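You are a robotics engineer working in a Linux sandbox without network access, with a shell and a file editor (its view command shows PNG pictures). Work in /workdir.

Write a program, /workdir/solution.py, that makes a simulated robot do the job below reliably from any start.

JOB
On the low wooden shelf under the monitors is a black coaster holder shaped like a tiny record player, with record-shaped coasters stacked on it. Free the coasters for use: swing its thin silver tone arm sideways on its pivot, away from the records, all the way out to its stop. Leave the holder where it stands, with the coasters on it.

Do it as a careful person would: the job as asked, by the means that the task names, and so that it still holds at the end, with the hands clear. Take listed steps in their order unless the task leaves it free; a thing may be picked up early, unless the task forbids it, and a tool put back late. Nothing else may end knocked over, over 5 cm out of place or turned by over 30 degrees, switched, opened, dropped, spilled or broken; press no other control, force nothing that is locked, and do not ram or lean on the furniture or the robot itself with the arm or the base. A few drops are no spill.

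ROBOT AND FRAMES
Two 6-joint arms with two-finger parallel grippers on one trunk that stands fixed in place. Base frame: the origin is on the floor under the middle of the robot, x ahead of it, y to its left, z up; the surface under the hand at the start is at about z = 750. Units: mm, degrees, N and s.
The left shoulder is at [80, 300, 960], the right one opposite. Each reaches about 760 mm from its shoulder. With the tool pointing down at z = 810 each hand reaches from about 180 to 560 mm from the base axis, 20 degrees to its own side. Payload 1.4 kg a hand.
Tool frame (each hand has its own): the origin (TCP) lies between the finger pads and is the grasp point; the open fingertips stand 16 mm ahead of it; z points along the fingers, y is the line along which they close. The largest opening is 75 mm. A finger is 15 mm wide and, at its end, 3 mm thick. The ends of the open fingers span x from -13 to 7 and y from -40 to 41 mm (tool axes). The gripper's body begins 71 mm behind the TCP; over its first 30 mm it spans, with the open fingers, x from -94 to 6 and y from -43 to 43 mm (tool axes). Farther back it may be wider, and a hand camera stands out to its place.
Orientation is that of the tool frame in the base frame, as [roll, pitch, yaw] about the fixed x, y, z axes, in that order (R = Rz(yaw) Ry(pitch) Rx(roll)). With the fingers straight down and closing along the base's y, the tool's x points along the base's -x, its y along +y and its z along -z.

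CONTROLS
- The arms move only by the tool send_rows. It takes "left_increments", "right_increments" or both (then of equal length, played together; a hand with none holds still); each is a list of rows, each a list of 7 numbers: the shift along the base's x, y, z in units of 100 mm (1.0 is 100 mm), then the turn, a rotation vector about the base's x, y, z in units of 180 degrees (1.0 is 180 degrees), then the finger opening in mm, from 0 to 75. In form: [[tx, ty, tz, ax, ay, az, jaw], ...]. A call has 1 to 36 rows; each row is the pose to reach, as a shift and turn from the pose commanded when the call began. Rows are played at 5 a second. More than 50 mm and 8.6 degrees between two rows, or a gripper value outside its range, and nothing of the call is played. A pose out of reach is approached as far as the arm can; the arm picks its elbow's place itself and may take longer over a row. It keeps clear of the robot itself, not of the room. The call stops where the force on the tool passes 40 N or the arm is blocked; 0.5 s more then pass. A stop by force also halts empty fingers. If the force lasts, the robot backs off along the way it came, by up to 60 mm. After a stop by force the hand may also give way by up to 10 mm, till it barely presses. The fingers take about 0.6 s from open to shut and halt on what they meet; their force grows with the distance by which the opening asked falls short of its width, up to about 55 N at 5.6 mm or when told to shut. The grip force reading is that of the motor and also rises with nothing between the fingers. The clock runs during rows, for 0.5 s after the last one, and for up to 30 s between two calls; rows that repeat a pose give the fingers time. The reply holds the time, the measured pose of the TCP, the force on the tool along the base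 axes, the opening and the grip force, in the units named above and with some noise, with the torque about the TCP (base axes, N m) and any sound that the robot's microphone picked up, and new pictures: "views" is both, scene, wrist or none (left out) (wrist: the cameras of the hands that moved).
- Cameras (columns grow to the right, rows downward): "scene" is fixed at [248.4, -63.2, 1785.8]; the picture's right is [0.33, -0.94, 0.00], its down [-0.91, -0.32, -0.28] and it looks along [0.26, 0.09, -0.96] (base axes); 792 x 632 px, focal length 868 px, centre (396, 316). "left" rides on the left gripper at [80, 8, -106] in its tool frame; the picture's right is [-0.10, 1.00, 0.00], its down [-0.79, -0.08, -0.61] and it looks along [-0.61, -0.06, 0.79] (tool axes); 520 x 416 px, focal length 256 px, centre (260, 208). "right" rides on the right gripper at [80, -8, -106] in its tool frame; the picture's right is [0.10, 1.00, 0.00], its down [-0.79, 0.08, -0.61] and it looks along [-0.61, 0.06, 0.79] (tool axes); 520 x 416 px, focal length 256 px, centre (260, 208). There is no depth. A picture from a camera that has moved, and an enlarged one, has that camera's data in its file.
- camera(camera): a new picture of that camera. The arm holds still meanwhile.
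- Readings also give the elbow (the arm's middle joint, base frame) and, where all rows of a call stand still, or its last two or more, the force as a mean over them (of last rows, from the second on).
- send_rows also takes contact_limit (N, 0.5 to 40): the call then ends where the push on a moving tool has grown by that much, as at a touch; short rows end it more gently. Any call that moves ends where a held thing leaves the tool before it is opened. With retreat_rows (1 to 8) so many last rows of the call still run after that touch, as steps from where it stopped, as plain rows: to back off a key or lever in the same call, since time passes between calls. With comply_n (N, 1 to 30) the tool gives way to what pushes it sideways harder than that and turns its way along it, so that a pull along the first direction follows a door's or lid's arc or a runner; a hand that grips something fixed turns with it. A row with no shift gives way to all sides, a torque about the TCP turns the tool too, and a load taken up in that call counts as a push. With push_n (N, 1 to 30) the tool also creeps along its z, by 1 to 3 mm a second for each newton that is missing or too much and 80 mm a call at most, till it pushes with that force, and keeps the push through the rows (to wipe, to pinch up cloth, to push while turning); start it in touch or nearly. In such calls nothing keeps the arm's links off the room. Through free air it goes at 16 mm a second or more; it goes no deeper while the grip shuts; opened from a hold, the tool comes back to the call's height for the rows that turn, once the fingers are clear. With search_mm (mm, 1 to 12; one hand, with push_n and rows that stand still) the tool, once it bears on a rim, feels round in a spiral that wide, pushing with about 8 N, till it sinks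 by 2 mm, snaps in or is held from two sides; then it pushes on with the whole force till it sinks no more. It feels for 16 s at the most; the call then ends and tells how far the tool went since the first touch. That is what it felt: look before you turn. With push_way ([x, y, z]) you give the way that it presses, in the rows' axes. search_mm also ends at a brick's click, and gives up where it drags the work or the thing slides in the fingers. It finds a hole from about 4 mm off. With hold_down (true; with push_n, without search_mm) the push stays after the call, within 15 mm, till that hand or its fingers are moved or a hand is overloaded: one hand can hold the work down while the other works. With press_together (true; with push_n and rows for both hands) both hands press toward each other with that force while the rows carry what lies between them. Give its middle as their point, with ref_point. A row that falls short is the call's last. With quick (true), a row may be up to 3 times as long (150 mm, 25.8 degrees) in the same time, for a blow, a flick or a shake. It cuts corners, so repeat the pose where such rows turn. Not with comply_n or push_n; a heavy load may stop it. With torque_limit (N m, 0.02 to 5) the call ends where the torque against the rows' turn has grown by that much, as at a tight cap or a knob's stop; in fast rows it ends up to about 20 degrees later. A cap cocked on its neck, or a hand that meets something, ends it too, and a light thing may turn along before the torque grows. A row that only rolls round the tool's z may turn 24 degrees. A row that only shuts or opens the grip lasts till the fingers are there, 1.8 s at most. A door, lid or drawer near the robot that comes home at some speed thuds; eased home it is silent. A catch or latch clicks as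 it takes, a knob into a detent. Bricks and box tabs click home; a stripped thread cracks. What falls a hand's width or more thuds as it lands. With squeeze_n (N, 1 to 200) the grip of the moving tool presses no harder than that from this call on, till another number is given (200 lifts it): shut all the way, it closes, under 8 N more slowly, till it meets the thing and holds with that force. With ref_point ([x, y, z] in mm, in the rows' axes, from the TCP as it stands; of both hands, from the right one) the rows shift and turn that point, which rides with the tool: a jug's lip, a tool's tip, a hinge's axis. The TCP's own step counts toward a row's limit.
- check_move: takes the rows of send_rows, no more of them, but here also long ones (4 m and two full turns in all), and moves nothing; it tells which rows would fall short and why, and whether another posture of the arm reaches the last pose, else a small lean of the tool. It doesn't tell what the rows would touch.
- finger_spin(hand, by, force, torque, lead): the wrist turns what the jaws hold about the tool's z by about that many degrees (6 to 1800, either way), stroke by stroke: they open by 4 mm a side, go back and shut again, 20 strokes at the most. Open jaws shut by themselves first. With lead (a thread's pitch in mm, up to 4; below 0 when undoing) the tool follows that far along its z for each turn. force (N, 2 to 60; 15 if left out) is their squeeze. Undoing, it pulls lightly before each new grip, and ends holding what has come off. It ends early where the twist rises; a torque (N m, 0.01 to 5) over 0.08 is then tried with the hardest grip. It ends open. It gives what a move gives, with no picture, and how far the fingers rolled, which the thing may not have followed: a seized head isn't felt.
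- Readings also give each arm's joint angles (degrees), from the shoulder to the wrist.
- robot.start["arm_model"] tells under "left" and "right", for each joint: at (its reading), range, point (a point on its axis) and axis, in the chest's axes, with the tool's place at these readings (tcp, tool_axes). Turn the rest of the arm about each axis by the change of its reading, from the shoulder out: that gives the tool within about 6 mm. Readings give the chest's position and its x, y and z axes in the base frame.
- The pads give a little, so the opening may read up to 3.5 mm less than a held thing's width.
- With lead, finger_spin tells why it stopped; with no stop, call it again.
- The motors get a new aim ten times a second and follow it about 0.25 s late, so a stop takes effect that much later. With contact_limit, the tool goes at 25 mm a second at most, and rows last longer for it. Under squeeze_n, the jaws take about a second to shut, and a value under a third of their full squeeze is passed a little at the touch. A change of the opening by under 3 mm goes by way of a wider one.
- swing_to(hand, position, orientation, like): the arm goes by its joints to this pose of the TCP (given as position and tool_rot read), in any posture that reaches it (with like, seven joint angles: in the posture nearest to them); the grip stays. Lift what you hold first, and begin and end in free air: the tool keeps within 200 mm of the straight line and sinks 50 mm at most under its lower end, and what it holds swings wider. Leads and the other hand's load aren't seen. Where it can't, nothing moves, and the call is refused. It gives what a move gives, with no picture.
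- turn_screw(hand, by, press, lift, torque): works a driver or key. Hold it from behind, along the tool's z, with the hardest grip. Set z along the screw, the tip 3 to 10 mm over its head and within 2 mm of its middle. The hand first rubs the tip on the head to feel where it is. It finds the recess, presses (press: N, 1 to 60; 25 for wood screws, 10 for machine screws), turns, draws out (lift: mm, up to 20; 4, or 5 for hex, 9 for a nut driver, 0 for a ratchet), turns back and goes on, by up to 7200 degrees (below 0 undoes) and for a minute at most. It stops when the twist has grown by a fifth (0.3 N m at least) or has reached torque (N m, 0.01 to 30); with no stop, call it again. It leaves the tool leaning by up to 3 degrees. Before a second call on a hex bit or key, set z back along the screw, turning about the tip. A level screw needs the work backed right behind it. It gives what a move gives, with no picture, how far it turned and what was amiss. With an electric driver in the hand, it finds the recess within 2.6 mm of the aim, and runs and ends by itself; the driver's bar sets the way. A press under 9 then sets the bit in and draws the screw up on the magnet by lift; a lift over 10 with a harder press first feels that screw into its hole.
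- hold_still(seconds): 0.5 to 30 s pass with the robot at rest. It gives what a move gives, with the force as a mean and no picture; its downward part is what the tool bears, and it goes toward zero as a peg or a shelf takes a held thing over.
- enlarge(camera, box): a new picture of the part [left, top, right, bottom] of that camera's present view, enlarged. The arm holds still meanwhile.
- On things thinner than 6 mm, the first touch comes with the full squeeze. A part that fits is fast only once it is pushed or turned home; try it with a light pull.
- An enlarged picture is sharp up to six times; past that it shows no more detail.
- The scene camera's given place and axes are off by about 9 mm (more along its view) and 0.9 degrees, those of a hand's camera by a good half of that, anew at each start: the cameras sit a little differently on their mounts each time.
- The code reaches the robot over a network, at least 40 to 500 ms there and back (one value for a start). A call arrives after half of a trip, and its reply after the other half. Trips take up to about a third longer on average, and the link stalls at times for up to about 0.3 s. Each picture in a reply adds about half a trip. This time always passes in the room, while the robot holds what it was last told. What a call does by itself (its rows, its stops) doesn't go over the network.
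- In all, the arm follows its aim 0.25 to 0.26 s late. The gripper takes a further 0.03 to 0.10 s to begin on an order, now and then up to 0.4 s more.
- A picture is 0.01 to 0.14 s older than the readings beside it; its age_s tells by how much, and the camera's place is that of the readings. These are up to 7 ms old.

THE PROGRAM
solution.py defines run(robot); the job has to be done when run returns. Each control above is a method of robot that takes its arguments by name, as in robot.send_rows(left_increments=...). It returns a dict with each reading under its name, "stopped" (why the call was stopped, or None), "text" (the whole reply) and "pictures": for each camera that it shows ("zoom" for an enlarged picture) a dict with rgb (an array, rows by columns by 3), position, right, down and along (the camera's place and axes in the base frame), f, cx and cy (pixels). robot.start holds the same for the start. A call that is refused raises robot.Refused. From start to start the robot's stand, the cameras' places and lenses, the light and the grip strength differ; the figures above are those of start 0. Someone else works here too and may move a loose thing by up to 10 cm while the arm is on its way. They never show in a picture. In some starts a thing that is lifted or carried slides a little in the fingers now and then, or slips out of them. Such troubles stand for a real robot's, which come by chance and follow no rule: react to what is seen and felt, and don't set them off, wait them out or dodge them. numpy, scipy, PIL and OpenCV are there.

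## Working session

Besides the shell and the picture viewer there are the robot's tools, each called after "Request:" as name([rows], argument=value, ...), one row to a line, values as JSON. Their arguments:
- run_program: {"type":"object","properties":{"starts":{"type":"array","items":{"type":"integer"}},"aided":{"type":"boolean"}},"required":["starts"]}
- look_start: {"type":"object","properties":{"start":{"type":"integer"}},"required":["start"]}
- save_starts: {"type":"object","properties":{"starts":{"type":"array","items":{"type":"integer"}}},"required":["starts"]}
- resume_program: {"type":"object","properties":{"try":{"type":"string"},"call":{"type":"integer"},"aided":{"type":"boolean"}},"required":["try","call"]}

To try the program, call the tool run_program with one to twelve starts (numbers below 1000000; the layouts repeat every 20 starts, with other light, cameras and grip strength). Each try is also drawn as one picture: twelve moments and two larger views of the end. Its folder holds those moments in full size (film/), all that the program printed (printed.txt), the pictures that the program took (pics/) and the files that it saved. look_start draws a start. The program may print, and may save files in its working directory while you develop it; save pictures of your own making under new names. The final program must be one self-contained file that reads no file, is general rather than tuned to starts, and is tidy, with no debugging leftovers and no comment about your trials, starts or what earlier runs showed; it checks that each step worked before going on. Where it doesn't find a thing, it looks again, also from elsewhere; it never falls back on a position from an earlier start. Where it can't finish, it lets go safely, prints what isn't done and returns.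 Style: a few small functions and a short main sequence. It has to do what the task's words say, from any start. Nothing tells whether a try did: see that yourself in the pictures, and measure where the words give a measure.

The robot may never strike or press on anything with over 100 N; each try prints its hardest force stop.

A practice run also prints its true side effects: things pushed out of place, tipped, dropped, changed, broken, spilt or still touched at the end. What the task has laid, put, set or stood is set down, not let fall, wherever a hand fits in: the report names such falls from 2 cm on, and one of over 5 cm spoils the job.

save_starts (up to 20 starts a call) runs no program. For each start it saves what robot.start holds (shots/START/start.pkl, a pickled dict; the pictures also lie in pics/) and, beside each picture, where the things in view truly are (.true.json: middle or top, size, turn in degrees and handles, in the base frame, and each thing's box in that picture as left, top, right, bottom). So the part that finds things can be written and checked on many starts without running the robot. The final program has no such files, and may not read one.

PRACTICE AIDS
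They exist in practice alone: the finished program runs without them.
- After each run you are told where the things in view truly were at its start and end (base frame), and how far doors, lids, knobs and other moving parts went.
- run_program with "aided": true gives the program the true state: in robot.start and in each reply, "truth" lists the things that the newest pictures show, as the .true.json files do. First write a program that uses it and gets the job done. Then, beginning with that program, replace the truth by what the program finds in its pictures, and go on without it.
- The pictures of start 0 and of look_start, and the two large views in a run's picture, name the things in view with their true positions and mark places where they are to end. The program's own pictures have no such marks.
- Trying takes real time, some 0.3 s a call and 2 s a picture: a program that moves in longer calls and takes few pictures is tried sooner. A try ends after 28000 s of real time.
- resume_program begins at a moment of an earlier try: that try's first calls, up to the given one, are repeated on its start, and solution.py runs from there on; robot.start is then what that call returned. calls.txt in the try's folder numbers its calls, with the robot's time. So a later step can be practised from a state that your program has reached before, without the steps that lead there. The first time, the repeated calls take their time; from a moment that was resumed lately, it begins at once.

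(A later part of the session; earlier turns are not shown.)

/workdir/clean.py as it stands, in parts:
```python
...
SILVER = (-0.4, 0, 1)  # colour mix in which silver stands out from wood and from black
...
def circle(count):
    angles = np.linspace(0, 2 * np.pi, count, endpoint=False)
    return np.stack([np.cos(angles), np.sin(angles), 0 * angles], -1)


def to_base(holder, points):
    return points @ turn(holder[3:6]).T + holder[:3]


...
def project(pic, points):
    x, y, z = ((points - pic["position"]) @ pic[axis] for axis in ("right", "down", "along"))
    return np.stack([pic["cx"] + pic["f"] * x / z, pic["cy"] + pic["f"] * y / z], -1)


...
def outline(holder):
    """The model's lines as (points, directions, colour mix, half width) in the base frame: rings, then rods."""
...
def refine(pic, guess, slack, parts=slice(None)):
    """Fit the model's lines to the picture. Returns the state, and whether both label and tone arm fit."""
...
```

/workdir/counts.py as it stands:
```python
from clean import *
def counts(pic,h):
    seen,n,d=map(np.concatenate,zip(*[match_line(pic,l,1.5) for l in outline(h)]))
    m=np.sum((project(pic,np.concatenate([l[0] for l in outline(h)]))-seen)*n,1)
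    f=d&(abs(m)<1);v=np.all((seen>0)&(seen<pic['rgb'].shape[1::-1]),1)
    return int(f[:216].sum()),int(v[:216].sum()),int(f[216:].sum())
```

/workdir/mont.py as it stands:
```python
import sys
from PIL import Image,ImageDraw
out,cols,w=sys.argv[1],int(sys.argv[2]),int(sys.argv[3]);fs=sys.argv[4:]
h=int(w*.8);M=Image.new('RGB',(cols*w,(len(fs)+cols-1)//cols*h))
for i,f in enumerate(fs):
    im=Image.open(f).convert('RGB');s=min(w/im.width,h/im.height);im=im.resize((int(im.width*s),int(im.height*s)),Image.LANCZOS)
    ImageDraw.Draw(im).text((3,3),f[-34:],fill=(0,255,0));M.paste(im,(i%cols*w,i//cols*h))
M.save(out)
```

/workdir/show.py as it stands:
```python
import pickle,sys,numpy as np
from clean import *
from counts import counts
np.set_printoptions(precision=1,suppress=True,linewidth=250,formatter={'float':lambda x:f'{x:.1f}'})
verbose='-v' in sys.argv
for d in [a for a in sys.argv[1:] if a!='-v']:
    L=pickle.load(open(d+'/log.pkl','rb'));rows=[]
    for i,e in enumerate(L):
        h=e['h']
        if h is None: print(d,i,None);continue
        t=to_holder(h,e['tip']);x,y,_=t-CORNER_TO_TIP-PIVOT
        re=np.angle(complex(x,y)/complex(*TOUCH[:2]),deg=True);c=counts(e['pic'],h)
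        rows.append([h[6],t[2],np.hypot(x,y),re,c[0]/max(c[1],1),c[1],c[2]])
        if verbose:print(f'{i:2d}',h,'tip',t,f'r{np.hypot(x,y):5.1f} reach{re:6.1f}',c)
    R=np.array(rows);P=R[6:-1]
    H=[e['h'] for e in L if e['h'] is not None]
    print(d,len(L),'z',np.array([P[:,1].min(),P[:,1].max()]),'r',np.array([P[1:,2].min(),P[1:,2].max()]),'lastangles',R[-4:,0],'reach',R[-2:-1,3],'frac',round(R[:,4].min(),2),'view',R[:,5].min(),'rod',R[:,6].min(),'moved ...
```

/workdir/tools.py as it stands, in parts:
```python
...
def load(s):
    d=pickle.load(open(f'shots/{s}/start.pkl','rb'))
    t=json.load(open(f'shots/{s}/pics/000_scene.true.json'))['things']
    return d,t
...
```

Request:
run_program(starts=[14,1,3,11,15])

```text
start 14: the program ran to its end; ended at 45 s after 33 calls; force stops 0; side effects: none; picture: runs/008_start14/film.png
truly, at the start (base frame, mm): tone arm middle [710.0, -3.0, 902.0], turned to 0.0 degrees (shut 0.0, open 75.0); cord sleeve middle [416.0, 349.0, 758.0], turned -87.0 degrees; headphone lead middle [503.0, 353.0, 758.0]; keyboard keypad enter key middle [487.0, -209.0, 759.0], slid to -0.0 (shut 0.0, open 2.0); keyboard keypad dot key middle [479.0, -190.0, 759.0], slid to -0.0 (shut 0.0, open 2.0); keyboard keypad three key middle [497.0, -191.0, 759.0], slid to -0.0 (shut 0.0, open 2.0); keyboard control key middle [500.0, 184.0, 759.0], slid to -0.0 (shut 0.0, open 2.0); keyboard keypad plus key middle [524.0, -211.0, 759.0], slid to -0.0 (shut 0.0, open 2.0); keyboard keypad zero key middle [480.0, -163.0, 759.0], slid to -0.0 (shut 0.0, open 2.0); keyboard keypad two key middle [498.0, -173.0, 759.0], slid to -0.0 (shut 0.0, open 2.0); mouse mat middle [546.0, -363.0, 751.0], turned -94.0 degrees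; upright mouse middle [548.0, -395.0, 792.0], turned -102.0 degrees; keyboard shift key middle [518.0, 176.0, 759.0], slid to -0.0 (shut 0.0, open 2.0); keyboard function key middle [498.0, 158.0, 759.0], slid to -0.0 (shut 0.0, open 2.0); keyboard keypad one key middle [499.0, -154.0, 759.0], slid to -0.0 (shut 0.0, open 2.0); keyboard keypad minus key middle [552.0, -213.0, 759.0], slid to -0.0 (shut 0.0, open 2.0)
truly, at the end (base frame, mm): tone arm middle [722.0, -38.0, 902.0], turned to 75.0 degrees (shut 0.0, open 75.0); keyboard keypad enter key middle [487.0, -209.0, 759.0], slid to -0.0 (shut 0.0, open 2.0); keyboard keypad dot key middle [479.0, -190.0, 759.0], slid to -0.0 (shut 0.0, open 2.0); keyboard keypad three key middle [497.0, -191.0, 759.0], slid to -0.0 (shut 0.0, open 2.0); keyboard keypad plus key middle [524.0, -211.0, 759.0], slid to -0.0 (shut 0.0, open 2.0); keyboard keypad zero key middle [480.0, -163.0, 759.0], slid to -0.0 (shut 0.0, open 2.0); keyboard keypad two key middle [498.0, -173.0, 759.0], slid to -0.0 (shut 0.0, open 2.0); mouse mat middle [546.0, -363.0, 751.0], turned -94.0 degrees; upright mouse middle [548.0, -395.0, 792.0], turned -102.0 degrees; keyboard a key middle [535.0, 154.0, 759.0], slid to -0.0 (shut 0.0, open 2.0); keyboard keypad one key middle [499.0, -154.0, 759.0], slid to -0.0 (shut 0.0, open 2.0); keyboard caps lock key middle [537.0, 179.0, 759.0], slid to -0.0 (shut 0.0, open 2.0); keyboard shift key middle [518.0, 176.0, 759.0], slid to -0.0 (shut 0.0, open 2.0); keyboard keypad minus key middle [552.0, -213.0, 759.0], slid to -0.0 (shut 0.0, open 2.0); keyboard z key middle [516.0, 146.0, 759.0], slid to -0.0 (shut 0.0, open 2.0); keyboard q key middle [554.0, 158.0, 759.0], slid to -0.0 (shut 0.0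, open 2.0)
truly, parts that move: tone arm turns from 0 (shut) to 75 (open) degrees: 0 at the start, 0 to 75 on the way, 75 at the end; keyboard keypad enter key slides from 0 (shut) to 2 (open) mm: -0 at the start, -0 to -0 on the way, -0 at the end; keyboard keypad dot key slides from 0 (shut) to 2 (open) mm: -0 at the start, -0 to -0 on the way, -0 at the end; keyboard keypad three key slides from 0 (shut) to 2 (open) mm: -0 at the start, -0 to -0 on the way, -0 at the end; keyboard control key slides from 0 (shut) to 2 (open) mm: -0 at the start, -0 to -0 on the way, -0 at the end; keyboard keypad plus key slides from 0 (shut) to 2 (open) mm: -0 at the start, -0 to -0 on the way, -0 at the end; keyboard keypad zero key slides from 0 (shut) to 2 (open) mm: -0 at the start, -0 to -0 on the way, -0 at the end; keyboard keypad two key slides from 0 (shut) to 2 (open) mm: -0 at the start, -0 to -0 on the way, -0 at the end
tip [10.1  2.7  3.8]
Done: the tone arm is at its stop (measured 74.2 degrees).

start 1: the program ran to its end; ended at 11 s after 12 calls; force stops 0; side effects: tone arm was not taken as far as it goes; picture: runs/008_start1/film.png
truly, at the start (base frame, mm): tone arm middle [660.0, -3.0, 902.0], turned to 0.0 degrees (shut 0.0, open 75.0); cord sleeve middle [366.0, 349.0, 758.0], turned -87.0 degrees; headphone lead middle [453.0, 353.0, 758.0]; keyboard keypad enter key middle [437.0, -209.0, 759.0], slid to -0.0 (shut 0.0, open 2.0); keyboard keypad dot key middle [429.0, -190.0, 759.0], slid to -0.0 (shut 0.0, open 2.0); keyboard keypad plus key middle [474.0, -211.0, 759.0], slid to -0.0 (shut 0.0, open 2.0); keyboard keypad three key middle [447.0, -191.0, 759.0], slid to -0.0 (shut 0.0, open 2.0); upright mouse middle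 [498.0, -395.0, 792.0], turned -102.0 degrees; mouse mat middle [496.0, -363.0, 751.0], turned -94.0 degrees; keyboard keypad six key middle [466.0, -192.0, 759.0], slid to -0.0 (shut 0.0, open 2.0); keyboard control key middle [450.0, 184.0, 759.0], slid to -0.0 (shut 0.0, open 2.0); keyboard keypad minus key middle [502.0, -213.0, 759.0], slid to -0.0 (shut 0.0, open 2.0); keyboard keypad two key middle [448.0, -173.0, 759.0], slid to -0.0 (shut 0.0, open 2.0); keyboard keypad nine key middle [484.0, -193.0, 759.0], slid to -0.0 (shut 0.0, open 2.0); keyboard keypad zero key middle [430.0, -163.0, 759.0], slid to -0.0 (shut 0.0, open 2.0); keyboard keypad five key middle [467.0, -174.0, 759.0], slid to -0.0 (shut 0.0, open 2.0)
truly, at the end (base frame, mm): tone arm middle [660.0, -3.0, 902.0], turned to 0.0 degrees (shut 0.0, open 75.0); keyboard keypad enter key middle [437.0, -209.0, 759.0], slid to -0.0 (shut 0.0, open 2.0); keyboard alt key middle [447.0, 135.0, 759.0], slid to -0.0 (shut 0.0, open 2.0); keyboard function key middle [448.0, 158.0, 759.0], slid to -0.0 (shut 0.0, open 2.0); keyboard control key middle [450.0, 184.0, 759.0], slid to -0.0 (shut 0.0, open 2.0); keyboard keypad dot key middle [429.0, -190.0, 759.0], slid to -0.0 (shut 0.0, open 2.0); keyboard keypad plus key middle [474.0, -211.0, 759.0], slid to -0.0 (shut 0.0, open 2.0); keyboard z key middle [466.0, 146.0, 759.0], slid to -0.0 (shut 0.0, open 2.0); keyboard x key middle [465.0, 127.0, 759.0], slid to -0.0 (shut 0.0, open 2.0); keyboard keypad three key middle [447.0, -191.0, 759.0], slid to -0.0 (shut 0.0, open 2.0); keyboard shift key middle [468.0, 176.0, 759.0], slid to -0.0 (shut 0.0, open 2.0); keyboard c key middle [464.0, 109.0, 759.0], slid to -0.0 (shut 0.0, open 2.0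); upright mouse middle [498.0, -395.0, 792.0], turned -102.0 degrees; mouse mat middle [496.0, -363.0, 751.0], turned -94.0 degrees; keyboard keypad six key middle [466.0, -192.0, 759.0], slid to -0.0 (shut 0.0, open 2.0); keyboard v key middle [463.0, 90.0, 759.0], slid to -0.0 (shut 0.0, open 2.0)
truly, parts that move: tone arm turns from 0 (shut) to 75 (open) degrees: 0 at the start, 0 to 0 on the way, 0 at the end; keyboard keypad enter key slides from 0 (shut) to 2 (open) mm: -0 at the start, -0 to -0 on the way, -0 at the end; keyboard keypad dot key slides from 0 (shut) to 2 (open) mm: -0 at the start, -0 to -0 on the way, -0 at the end; keyboard keypad plus key slides from 0 (shut) to 2 (open) mm: -0 at the start, -0 to -0 on the way, -0 at the end; keyboard keypad three key slides from 0 (shut) to 2 (open) mm: -0 at the start, -0 to -0 on the way, -0 at the end; keyboard keypad six key slides from 0 (shut) to 2 (open) mm: -0 at the start, -0 to -0 on the way, -0 at the end; keyboard control key slides from 0 (shut) to 2 (open) mm: -0 at the start, -0 to -0 on the way, -0 at the end; keyboard keypad minus key slides from 0 (shut) to 2 (open) mm: -0 at the start, -0 to -0 on the way, -0 at the end
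Not done: the tone arm is not known to be at its stop; the fingertips were not found in the hand camera.

start 3: the program ran to its end; ended at 54 s after 35 calls; force stops 0; side effects: none; picture: runs/008_start3/film.png
truly, at the start (base frame, mm): tone arm middle [710.0, 47.0, 902.0], turned to 0.0 degrees (shut 0.0, open 75.0); cord sleeve middle [416.0, 399.0, 758.0], turned -87.0 degrees; keyboard control key middle [500.0, 234.0, 759.0], slid to -0.0 (shut 0.0, open 2.0); keyboard function key middle [498.0, 208.0, 759.0], slid to -0.0 (shut 0.0, open 2.0); keyboard shift key middle [518.0, 226.0, 759.0], slid to -0.0 (shut 0.0, open 2.0); upright mouse middle [548.0, -345.0, 792.0], turned -102.0 degrees; headphone lead middle [503.0, 403.0, 758.0]; keyboard alt key middle [497.0, 185.0, 759.0], slid to -0.0 (shut 0.0, open 2.0); keyboard caps lock key middle [537.0, 229.0, 759.0], slid to -0.0 (shut 0.0, open 2.0); upper mouse button middle [574.0, -358.0, 813.0], slid to -0.0 (shut 0.0, open 1.0); keyboard z key middle [516.0, 196.0, 759.0], slid to -0.0 (shut 0.0, open 2.0); mouse mat middle [546.0, -313.0, 751.0], turned -94.0 degrees; keyboard a key middle [535.0, 204.0, 759.0], slid to -0.0 (shut 0.0, open 2.0); keyboard x key middle [515.0, 177.0, 759.0], slid to -0.0 (shut 0.0, open 2.0); keyboard keypad enter key middle [487.0, -159.0, 759.0], slid to -0.0 (shut 0.0, open 2.0); keyboard tab key middle [555.0, 231.0, 759.0], slid to -0.0 (shut 0.0, open 2.0)
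truly, at the end (base frame, mm): tone arm middle [723.0, 11.0, 902.0], turned to 75.0 degrees (shut 0.0, open 75.0); upright mouse middle [548.0, -345.0, 792.0], turned -102.0 degrees; upper mouse button middle [574.0, -358.0, 813.0], slid to -0.0 (shut 0.0, open 1.0); mouse mat middle [546.0, -313.0, 751.0], turned -94.0 degrees; keyboard keypad enter key middle [487.0, -159.0, 759.0], slid to -0.0 (shut 0.0, open 2.0); record coaster middle [698.0, 92.0, 890.0], turned -79.0 degrees; record coaster middle [698.0, 92.0, 888.0], turned -119.0 degrees; keyboard keypad dot key middle [479.0, -140.0, 759.0], slid to -0.0 (shut 0.0, open 2.0); record coaster middle [698.0, 92.0, 885.0], turned -159.0 degrees; coaster holder middle [696.0, 88.0, 886.0], turned -89.0 degrees; keyboard keypad three key middle [497.0, -141.0, 759.0], slid to -0.0 (shut 0.0, open 2.0); keyboard keypad plus key middle [524.0, -161.0, 759.0], slid to -0.0 (shut 0.0, open 2.0); keyboard q key middle [554.0, 208.0, 759.0], slid to -0.0 (shut 0.0, open 2.0); keyboard caps lock key middle [537.0, 229.0, 759.0], slid to -0.0 (shut 0.0, open 2.0); keyboard tab key middle [555.0, 231.0, 759.0], slid to -0.0 (shut 0.0, open 2.0); keyboard a key middle [535.0, 204.0, 759.0], slid to -0.0 (shut 0.0, open 2.0)
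truly, parts that move: tone arm turns from 0 (shut) to 75 (open) degrees: 0 at the start, 0 to 75 on the way, 75 at the end; keyboard control key slides from 0 (shut) to 2 (open) mm: -0 at the start, -0 to -0 on the way, -0 at the end; keyboard function key slides from 0 (shut) to 2 (open) mm: -0 at the start, -0 to -0 on the way, -0 at the end; keyboard shift key slides from 0 (shut) to 2 (open) mm: -0 at the start, -0 to -0 on the way, -0 at the end; keyboard alt key slides from 0 (shut) to 2 (open) mm: -0 at the start, -0 to -0 on the way, -0 at the end; keyboard caps lock key slides from 0 (shut) to 2 (open) mm: -0 at the start, -0 to -0 on the way, -0 at the end; upper mouse button slides from 0 (shut) to 1 (open) mm: -0 at the start, -0 to -0 on the way, -0 at the end; keyboard z key slides from 0 (shut) to 2 (open) mm: -0 at the start, -0 to -0 on the way, -0 at the end
tip [ 5.1 -5.6 20.2]
Done: the tone arm is at its stop (measured 76.1 degrees).

start 11: the program ran to its end; ended at 78 s after 53 calls; force stops 0; side effects: none; picture: runs/008_start11/film.png
truly, at the start (base frame, mm): tone arm middle [710.0, -3.0, 902.0], turned to 0.0 degrees (shut 0.0, open 75.0); cord sleeve middle [416.0, 349.0, 758.0], turned -87.0 degrees; headphone lead middle [503.0, 353.0, 758.0]; keyboard keypad enter key middle [487.0, -209.0, 759.0], slid to -0.0 (shut 0.0, open 2.0); keyboard keypad dot key middle [479.0, -190.0, 759.0], slid to -0.0 (shut 0.0, open 2.0); keyboard keypad three key middle [497.0, -191.0, 759.0], slid to -0.0 (shut 0.0, open 2.0); keyboard keypad plus key middle [524.0, -211.0, 759.0], slid to -0.0 (shut 0.0, open 2.0); keyboard control key middle [500.0, 184.0, 759.0], slid to -0.0 (shut 0.0, open 2.0); keyboard keypad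 six key middle [516.0, -192.0, 759.0], slid to -0.0 (shut 0.0, open 2.0); keyboard keypad zero key middle [480.0, -163.0, 759.0], slid to -0.0 (shut 0.0, open 2.0); keyboard keypad two key middle [498.0, -173.0, 759.0], slid to -0.0 (shut 0.0, open 2.0); upright mouse middle [548.0, -395.0, 792.0], turned -102.0 degrees; mouse mat middle [546.0, -363.0, 751.0], turned -94.0 degrees; keyboard keypad nine key middle [534.0, -193.0, 759.0], slid to -0.0 (shut 0.0, open 2.0); keyboard keypad five key middle [517.0, -174.0, 759.0], slid to -0.0 (shut 0.0, open 2.0); keyboard shift key middle [518.0, 176.0, 759.0], slid to -0.0 (shut 0.0, open 2.0)
truly, at the end (base frame, mm): tone arm middle [725.0, -40.0, 902.0], turned to 75.0 degrees (shut 0.0, open 75.0); keyboard keypad enter key middle [487.0, -209.0, 759.0], slid to -0.0 (shut 0.0, open 2.0); keyboard keypad dot key middle [479.0, -190.0, 759.0], slid to -0.0 (shut 0.0, open 2.0); keyboard keypad three key middle [497.0, -191.0, 759.0], slid to -0.0 (shut 0.0, open 2.0); keyboard keypad plus key middle [524.0, -211.0, 759.0], slid to -0.0 (shut 0.0, open 2.0); keyboard keypad six key middle [516.0, -192.0, 759.0], slid to -0.0 (shut 0.0, open 2.0); keyboard keypad zero key middle [480.0, -163.0, 759.0], slid to -0.0 (shut 0.0, open 2.0); keyboard keypad two key middle [498.0, -173.0, 759.0], slid to -0.0 (shut 0.0, open 2.0); mouse mat middle [546.0, -363.0, 751.0], turned -94.0 degrees; upright mouse middle [548.0, -395.0, 792.0], turned -102.0 degrees; keyboard keypad nine key middle [534.0, -193.0, 759.0], slid to -0.0 (shut 0.0, open 2.0); keyboard keypad five key middle [517.0, -174.0, 759.0], slid to -0.0 (shut 0.0, open 2.0); keyboard keypad minus key middle [552.0, -213.0, 759.0], slid to -0.0 (shut 0.0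, open 2.0); keyboard keypad one key middle [499.0, -154.0, 759.0], slid to -0.0 (shut 0.0, open 2.0); record coaster middle [698.0, 41.0, 890.0], turned -78.0 degrees; keyboard keypad eight key middle [535.0, -175.0, 759.0], slid to -0.0 (shut 0.0, open 2.0)
truly, parts that move: tone arm turns from 0 (shut) to 75 (open) degrees: 0 at the start, 0 to 75 on the way, 75 at the end; keyboard keypad enter key slides from 0 (shut) to 2 (open) mm: -0 at the start, -0 to -0 on the way, -0 at the end; keyboard keypad dot key slides from 0 (shut) to 2 (open) mm: -0 at the start, -0 to -0 on the way, -0 at the end; keyboard keypad three key slides from 0 (shut) to 2 (open) mm: -0 at the start, -0 to -0 on the way, -0 at the end; keyboard keypad plus key slides from 0 (shut) to 2 (open) mm: -0 at the start, -0 to -0 on the way, -0 at the end; keyboard control key slides from 0 (shut) to 2 (open) mm: -0 at the start, -0 to -0 on the way, -0 at the end; keyboard keypad six key slides from 0 (shut) to 2 (open) mm: -0 at the start, -0 to -0 on the way, -0 at the end; keyboard keypad zero key slides from 0 (shut) to 2 (open) mm: -0 at the start, -0 to -0 on the way, -0 at the end
tip [-10.1   1.6  22.6]
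Done: the tone arm is at its stop (measured 74.6 degrees).

start 15: the program ran to its end; ended at 58 s after 35 calls; force stops 0; side effects: none; picture: runs/008_start15/film.png
truly, at the start (base frame, mm): tone arm middle [710.0, -3.0, 902.0], turned to 0.0 degrees (shut 0.0, open 75.0); cord sleeve middle [416.0, 349.0, 758.0], turned -87.0 degrees; headphone lead middle [503.0, 353.0, 758.0]; keyboard keypad enter key middle [487.0, -209.0, 759.0], slid to -0.0 (shut 0.0, open 2.0); keyboard keypad dot key middle [479.0, -190.0, 759.0], slid to -0.0 (shut 0.0, open 2.0); keyboard keypad three key middle [497.0, -191.0, 759.0], slid to -0.0 (shut 0.0, open 2.0); keyboard control key middle [500.0, 184.0, 759.0], slid to -0.0 (shut 0.0, open 2.0); keyboard keypad plus key middle [524.0, -211.0, 759.0], slid to -0.0 (shut 0.0, open 2.0); keyboard keypad six key middle [516.0, -192.0, 759.0], slid to -0.0 (shut 0.0, open 2.0); keyboard keypad zero key middle [480.0, -163.0, 759.0], slid to -0.0 (shut 0.0, open 2.0); keyboard keypad two key middle [498.0, -173.0, 759.0], slid to -0.0 (shut 0.0, open 2.0); mouse mat middle [546.0, -363.0, 751.0], turned -94.0 degrees; upright mouse middle [548.0, -395.0, 792.0], turned -102.0 degrees; keyboard shift key middle [518.0, 176.0, 759.0], slid to -0.0 (shut 0.0, open 2.0); keyboard function key middle [498.0, 158.0, 759.0], slid to -0.0 (shut 0.0, open 2.0); keyboard keypad nine key middle [534.0, -193.0, 759.0], slid to -0.0 (shut 0.0, open 2.0)
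truly, at the end (base frame, mm): tone arm middle [722.0, -38.0, 902.0], turned to 75.0 degrees (shut 0.0, open 75.0); keyboard keypad enter key middle [487.0, -209.0, 759.0], slid to -0.0 (shut 0.0, open 2.0); keyboard keypad dot key middle [479.0, -190.0, 759.0], slid to -0.0 (shut 0.0, open 2.0); keyboard keypad three key middle [497.0, -191.0, 759.0], slid to -0.0 (shut 0.0, open 2.0); keyboard keypad plus key middle [524.0, -211.0, 759.0], slid to -0.0 (shut 0.0, open 2.0); keyboard keypad six key middle [516.0, -192.0, 759.0], slid to -0.0 (shut 0.0, open 2.0); keyboard keypad zero key middle [480.0, -163.0, 759.0], slid to -0.0 (shut 0.0, open 2.0); keyboard keypad two key middle [498.0, -173.0, 759.0], slid to -0.0 (shut 0.0, open 2.0); mouse mat middle [546.0, -363.0, 751.0], turned -94.0 degrees; upright mouse middle [548.0, -395.0, 792.0], turned -102.0 degrees; keyboard keypad nine key middle [534.0, -193.0, 759.0], slid to -0.0 (shut 0.0, open 2.0); keyboard keypad five key middle [517.0, -174.0, 759.0], slid to -0.0 (shut 0.0, open 2.0); upper mouse button middle [574.0, -408.0, 813.0], slid to -0.0 (shut 0.0, open 1.0); keyboard keypad one key middle [499.0, -154.0, 759.0], slid to -0.0 (shut 0.0, open 2.0); record coaster middle [697.0, 43.0, 890.0], turned -79.0 degrees; record coaster middle [697.0, 43.0, 888.0], turned -119.0 degrees
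truly, parts that move: tone arm turns from 0 (shut) to 75 (open) degrees: 0 at the start, 0 to 75 on the way, 75 at the end; keyboard keypad enter key slides from 0 (shut) to 2 (open) mm: -0 at the start, -0 to -0 on the way, -0 at the end; keyboard keypad dot key slides from 0 (shut) to 2 (open) mm: -0 at the start, -0 to -0 on the way, -0 at the end; keyboard keypad three key slides from 0 (shut) to 2 (open) mm: -0 at the start, -0 to -0 on the way, -0 at the end; keyboard control key slides from 0 (shut) to 2 (open) mm: -0 at the start, -0 to -0 on the way, -0 at the end; keyboard keypad plus key slides from 0 (shut) to 2 (open) mm: -0 at the start, -0 to -0 on the way, -0 at the end; keyboard keypad six key slides from 0 (shut) to 2 (open) mm: -0 at the start, -0 to -0 on the way, -0 at the end; keyboard keypad zero key slides from 0 (shut) to 2 (open) mm: -0 at the start, -0 to -0 on the way, -0 at the end
tip [-5.5 -0.6 18.7]
Done: the tone arm is at its stop (measured 79.3 degrees).
```

```bash
cd /workdir && python3 show.py runs/008_start{14,3,11,15}; python3 show.py -v runs/008_start11 | tail -27;  python3 show.py -v runs/008_start15 | tail -8; python3 mont.py m.png 6 300 runs/008_start1/pics/*zoom.png
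```

```text
runs/008_start14 23 z [4.8 8.5] r [70.1 74.8] lastangles [72.8 75.4 78.2 74.2] reach [77.9] frac 0.83 view 53.0 rod 21.0 moved [2.1 1.4 0.9]
runs/008_start3 25 z [5.7 9.6] r [70.6 73.9] lastangles [74.4 74.5 74.3 76.1] reach [73.1] frac 0.87 view 96.0 rod 27.0 moved [-0.1 -1.3 1.6]
runs/008_start11 41 z [5.0 98.2] r [63.3 254.2] lastangles [74.7 75.1 74.9 74.6] reach [75.3] frac 0.89 view 145.0 rod 25.0 moved [2.1 -6.4 -4.1]
runs/008_start15 25 z [5.4 9.2] r [71.3 73.0] lastangles [75.4 75.4 74.4 79.3] reach [74.1] frac 0.92 view 126.0 rod 27.0 moved [0.6 -1.2 -4.0]
15 [688.2 30.6 890.4 -2.5 0.7 0.5 46.5] tip [-22.5 -73.9 7.7] r 70.7 reach  45.7 (215, 216, 29)
16 [688.0 30.4 890.2 -2.6 0.8 1.1 53.1] tip [-21.9 -81.2 7.4] r 72.8 reach  51.4 (215, 216, 31)
17 [687.8 30.4 889.8 -2.6 0.8 1.1 59.3] tip [-18.7 -88.0 7.3] r 72.9 reach  57.3 (215, 216, 29)
18 [687.9 30.3 889.6 -2.6 0.8 1.2 64.6] tip [-14.3 -94.2 8.6] r 72.5 reach  63.3 (199, 204, 26)
19 [687.6 29.8 889.6 -2.9 0.8 1.1 68.9] tip [-8.8 -99.2 8.3] r 71.3 reach  69.2 (175, 184, 27)
20 [687.7 29.7 889.5 -3.1 0.0 0.7 74.9] tip [-4.2 -105.2 7.4] r 72.1 reach  75.1 (141, 149, 29)
21 [687.8 29.1 889.5 -3.2 0.3 1.1 74.8] tip [-4.3 -105.4 7.2] r 72.3 reach  75.2 (140, 149, 28)
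22 [688.0 28.0 889.3 -3.2 0.3 1.6 75.0] tip [-4.0 -105.3 7.5] r 72.0 reach  75.3 (139, 148, 31)
23 [697.4 32.3 897.0 -3.4 0.0 2.2 70.9] tip [-139.7 122.5 98.2] r254.2 reach -15.5 (216, 216, 33)
24 [690.3 28.2 891.5 -3.1 0.3 1.5 74.0] tip [-88.2 -11.1 62.7] r139.3 reach  10.8 (216, 216, 29)
25 [689.5 28.6 890.7 -3.1 0.5 2.2 73.5] tip [-55.7 -43.3 35.3] r100.9 reach  22.8 (216, 216, 28)
26 [689.3 28.6 890.6 -3.0 0.4 0.9 76.0] tip [-32.9 -57.8 20.0] r 78.0 reach  32.0 (215, 216, 26)
27 [688.8 28.7 890.2 -3.0 1.0 1.9 75.8] tip [-21.2 -74.2 11.7] r 69.6 reach  46.3 (215, 216, 32)
28 [688.8 28.5 890.1 -2.9 0.6 1.5 76.4] tip [-10.7 -82.8 9.0] r 63.3 reach  56.7 (214, 216, 28)
29 [688.9 28.0 889.3 -2.8 0.6 1.5 75.9] tip [-5.0 -93.6 8.6] r 64.7 reach  67.6 (198, 204, 27)
30 [688.4 28.3 889.8 -2.8 0.3 1.6 75.4] tip [-9.7 -100.4 5.1] r 72.7 reach  69.4 (168, 180, 30)
31 [688.5 28.4 889.8 -2.8 0.3 1.7 75.6] tip [-9.9 -100.7 5.0] r 73.1 reach  69.5 (165, 179, 28)
32 [688.3 28.3 889.5 -2.9 0.5 2.2 74.7] tip [-9.3 -101.9 9.3] r 73.5 reach  70.5 (155, 172, 32)
33 [688.5 28.6 889.4 -2.9 0.3 1.6 75.3] tip [-6.9 -103.1 9.2] r 72.5 reach  72.4 (149, 168, 27)
34 [688.1 28.5 889.5 -3.1 0.5 2.1 74.6] tip [-6.2 -103.6 7.4] r 72.3 reach  73.1 (147, 160, 32)
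35 [688.2 28.3 889.3 -3.1 0.4 1.6 75.0] tip [-4.3 -104.3 6.9] r 71.5 reach  74.6 (143, 154, 26)
36 [688.3 28.1 889.6 -3.2 0.3 1.8 74.7] tip [-4.3 -105.2 6.8] r 72.3 reach  75.1 (139, 148, 25)
37 [688.3 27.8 889.5 -3.2 0.3 2.0 74.7] tip [-4.1 -105.7 7.5] r 72.4 reach  75.4 (138, 146, 31)
38 [688.5 27.0 889.5 -3.2 0.3 2.5 75.1] tip [-3.9 -105.5 7.7] r 72.2 reach  75.4 (136, 145, 27)
39 [688.9 26.6 889.4 -3.2 0.3 3.0 74.9] tip [-4.5 -105.8 7.9] r 72.8 reach  75.3 (136, 145, 29)
40 [699.1 28.7 896.0 -4.1 -0.9 -2.5 74.6] tip [-147.5 109.5 106.4] r251.3 reach -12.1 (216, 216, 29)
runs/008_start11 41 z [5.0 98.2] r [63.3 254.2] lastangles [74.7 75.1 74.9 74.6] reach [75.3] frac 0.89 view 145.0 rod 25.0 moved [2.1 -6.4 -4.1]
18 [700.4 38.7 877.7 -1.3 3.1 0.1 67.0] tip [-12.8 -95.8 6.6] r 72.2 reach  65.0 (165, 179, 32)
19 [700.0 39.0 878.0 -1.5 3.1 0.0 72.8] tip [-7.4 -102.7 7.4] r 72.6 reach  72.0 (130, 136, 29)
20 [700.2 39.0 878.1 -1.6 3.1 0.0 74.2] tip [-5.7 -103.8 6.9] r 72.2 reach  73.5 (125, 128, 28)
21 [700.1 38.7 878.4 -1.7 3.0 -0.6 75.4] tip [-4.3 -104.2 6.3] r 71.5 reach  74.5 (123, 127, 27)
22 [700.1 38.2 878.3 -1.8 2.8 -0.2 75.4] tip [-4.1 -104.5 6.4] r 71.6 reach  74.8 (123, 127, 27)
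23 [700.2 37.3 878.3 -1.8 2.9 0.6 74.4] tip [-5.4 -104.5 6.9] r 72.4 reach  74.1 (121, 126, 28)
24 [699.1 35.5 873.2 -2.3 2.8 -3.6 79.3] tip [-155.7 106.6 90.0] r255.9 reach -10.4 (216, 216, 30)
runs/008_start15 25 z [5.4 9.2] r [71.3 73.0] lastangles [75.4 75.4 74.4 79.3] reach [74.1] frac 0.92 view 126.0 rod 27.0 moved [0.6 -1.2 -4.0]
```

View /workdir/m.png

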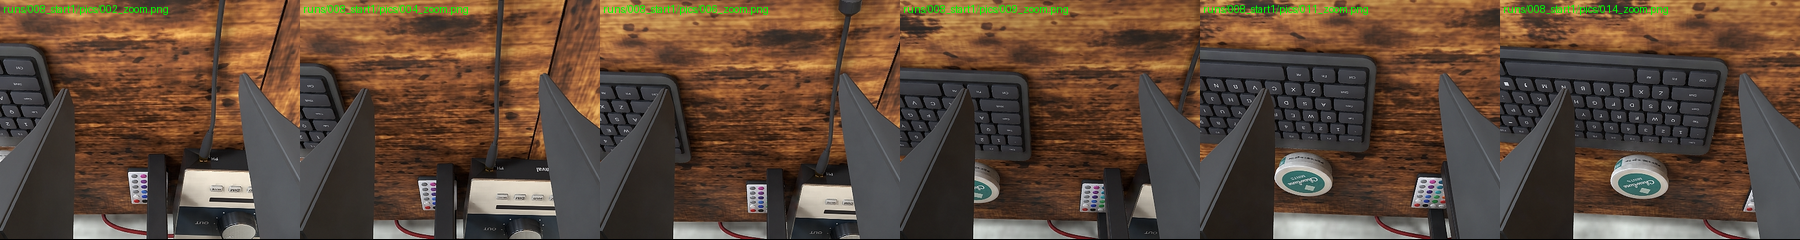

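```bash
cd /workdir && python3 show.py -v runs/008_start14 | tail -7; cat > ov2.py <<'E'
import pickle,sys,numpy as np
from clean import *
ims=[]
for a in sys.argv[1:]:
    d,i=a.split(':');e=pickle.load(open('runs/'+d+'/log.pkl','rb'))[int(i)];pic=e['pic']
    h=e['h'] if e['h'] is not None else e['last']
    P=project(pic,np.concatenate([l[0] for l in outline(h)]));Q=P[216:]
    w=int(np.ptp(Q,axis=0).max()*.5+22);c=((Q.min(0)+Q.max(0))/2).astype(int);s=420/(2*w)
    im=np.pad(pic['rgb'],((200,200),(200,200),(0,0)))[c[1]+200-w:c[1]+200+w,c[0]+200-w:c[0]+200+w]
    im=cv2.resize(im,(420,420),interpolation=cv2.INTER_CUBIC)
    g=np.dstack([np.clip(im@np.array(SILVER)*3+60,0,255).astype(np.uint8)]*3)
    for u,v in (P-c+w)*s:
        if abs(u)<1e4 and abs(v)<1e4: cv2.circle(im,(int(u),int(v)),1,(0,255,0),-1)
    cv2.putText(im,a,(5,15),0,.5,(0,255,255),1);ims.append(np.vstack([im,g]))
cv2.imwrite('m.png',np.hstack(ims)[...,::-1])
E
python3 ov2.py 008_start15:24 008_start11:23 008_start11:40 008_start14:21
```

```text
17 [717.6 46.8 894.9 4.9 0.2 -4.7 60.0] tip [-17.0 -89.6 5.4] r 72.2 reach  59.1 (100, 103, 28)
18 [718.4 47.2 895.9 4.8 0.1 -4.6 65.0] tip [-12.4 -96.0 5.8] r 72.1 reach  65.3 (81, 83, 24)
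19 [719.0 47.6 896.5 4.7 -1.2 -6.6 72.8] tip [-5.1 -102.7 7.1] r 71.0 reach  73.2 (64, 64, 26)
20 [719.4 47.2 896.5 4.8 -0.7 -5.9 75.4] tip [-6.8 -105.5 6.1] r 74.1 reach  73.8 (51, 53, 24)
21 [719.6 46.6 897.0 4.7 -3.5 -8.5 78.2] tip [-0.3 -105.9 7.3] r 70.1 reach  77.9 (44, 53, 21)
22 [699.0 47.2 869.4 5.0 1.4 -3.4 74.2] tip [-153.8 115.5 80.6] r260.0 reach -12.2 (216, 216, 35)
runs/008_start14 23 z [4.8 8.5] r [70.1 74.8] lastangles [72.8 75.4 78.2 74.2] reach [77.9] frac 0.83 view 53.0 rod 21.0 moved [2.1 1.4 0.9]
```

View /workdir/m.png

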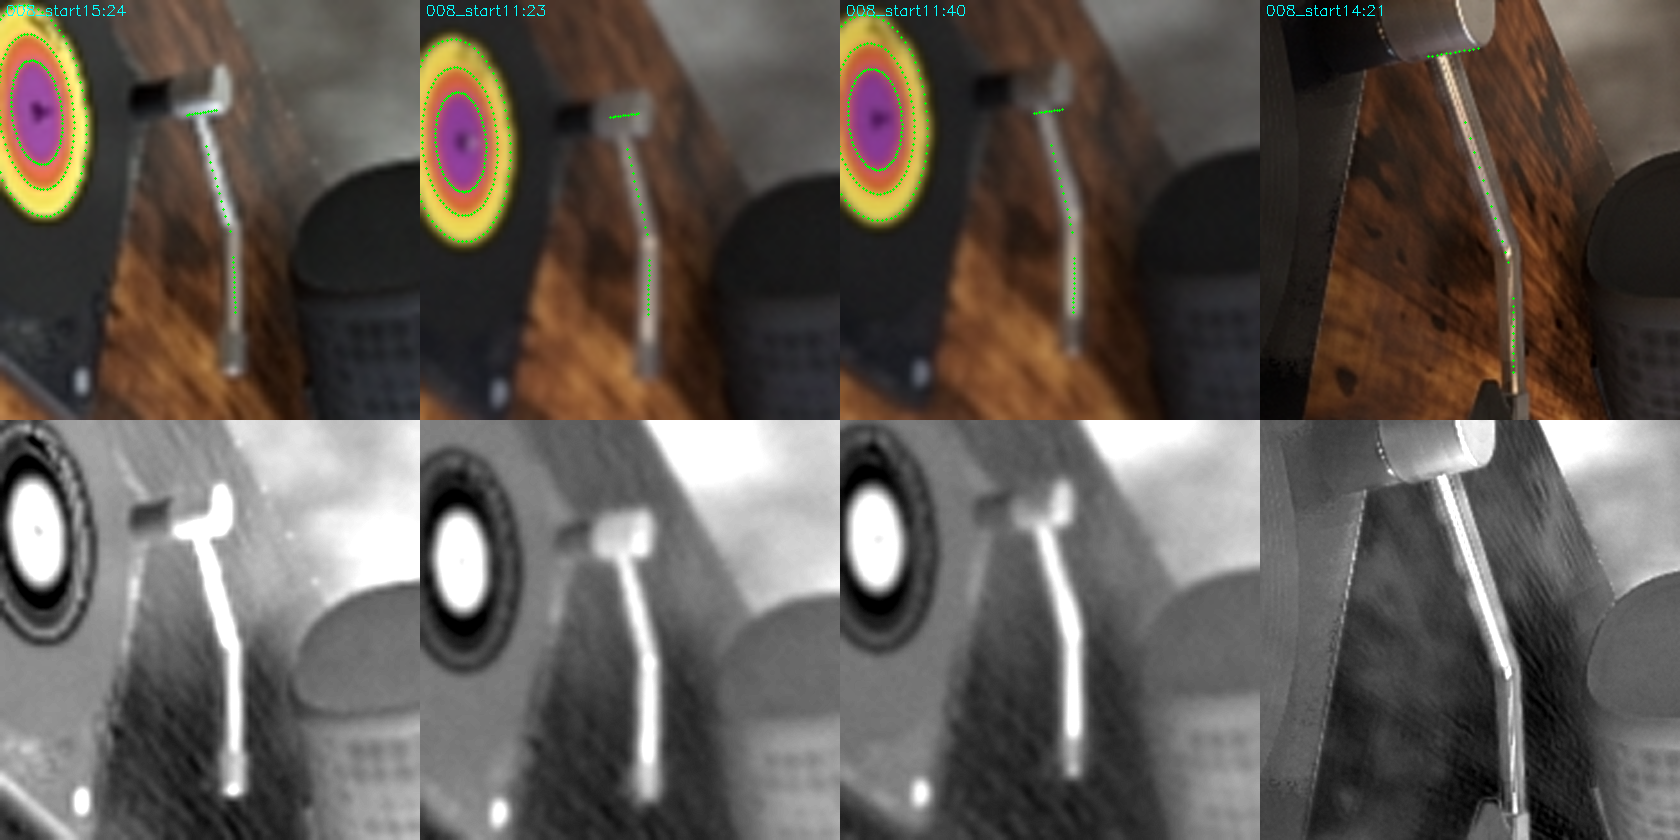

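```bash
cd /workdir && cat > edge.py <<'E'
import pickle,numpy as np
from clean import *
np.set_printoptions(precision=2,suppress=True,linewidth=200)
ims=[];obs=[]
for d,idx in(('006_start0',(0,2,14,17,23)),('007_start12',(1,3,13,18,25)),('008_start3',(0,2,12,16,19))):
    L=pickle.load(open(f'runs/{d}/log.pkl','rb'))
    for i in idx:
        e=L[i];pic=e['pic'];h=refine(pic,e['h'],(1,1,1,.5,.5,1,10))[0]
        X,Y=np.meshgrid(np.arange(70,-80,-.5),np.arange(70,-90,-.5),indexing='ij')
        uv=project(pic,to_base(h,np.stack([X,Y,0*X-7.5],-1))).astype(np.float32)-.5
        im=cv2.remap(pic['rgb'],uv[...,0],uv[...,1],cv2.INTER_CUBIC);im=(255*(im/255)**.7).astype(np.uint8)
        im[::6,(70+60)*2]=(0,255,0);im[(70+60)*2,::6]=(0,255,0);ims.append(im)
cv2.imwrite('m.png',np.vstack([np.hstack(ims[i:i+5]) for i in(0,5,10)])[...,::-1])
E
python3 edge.py
```

```text
(no output)
```

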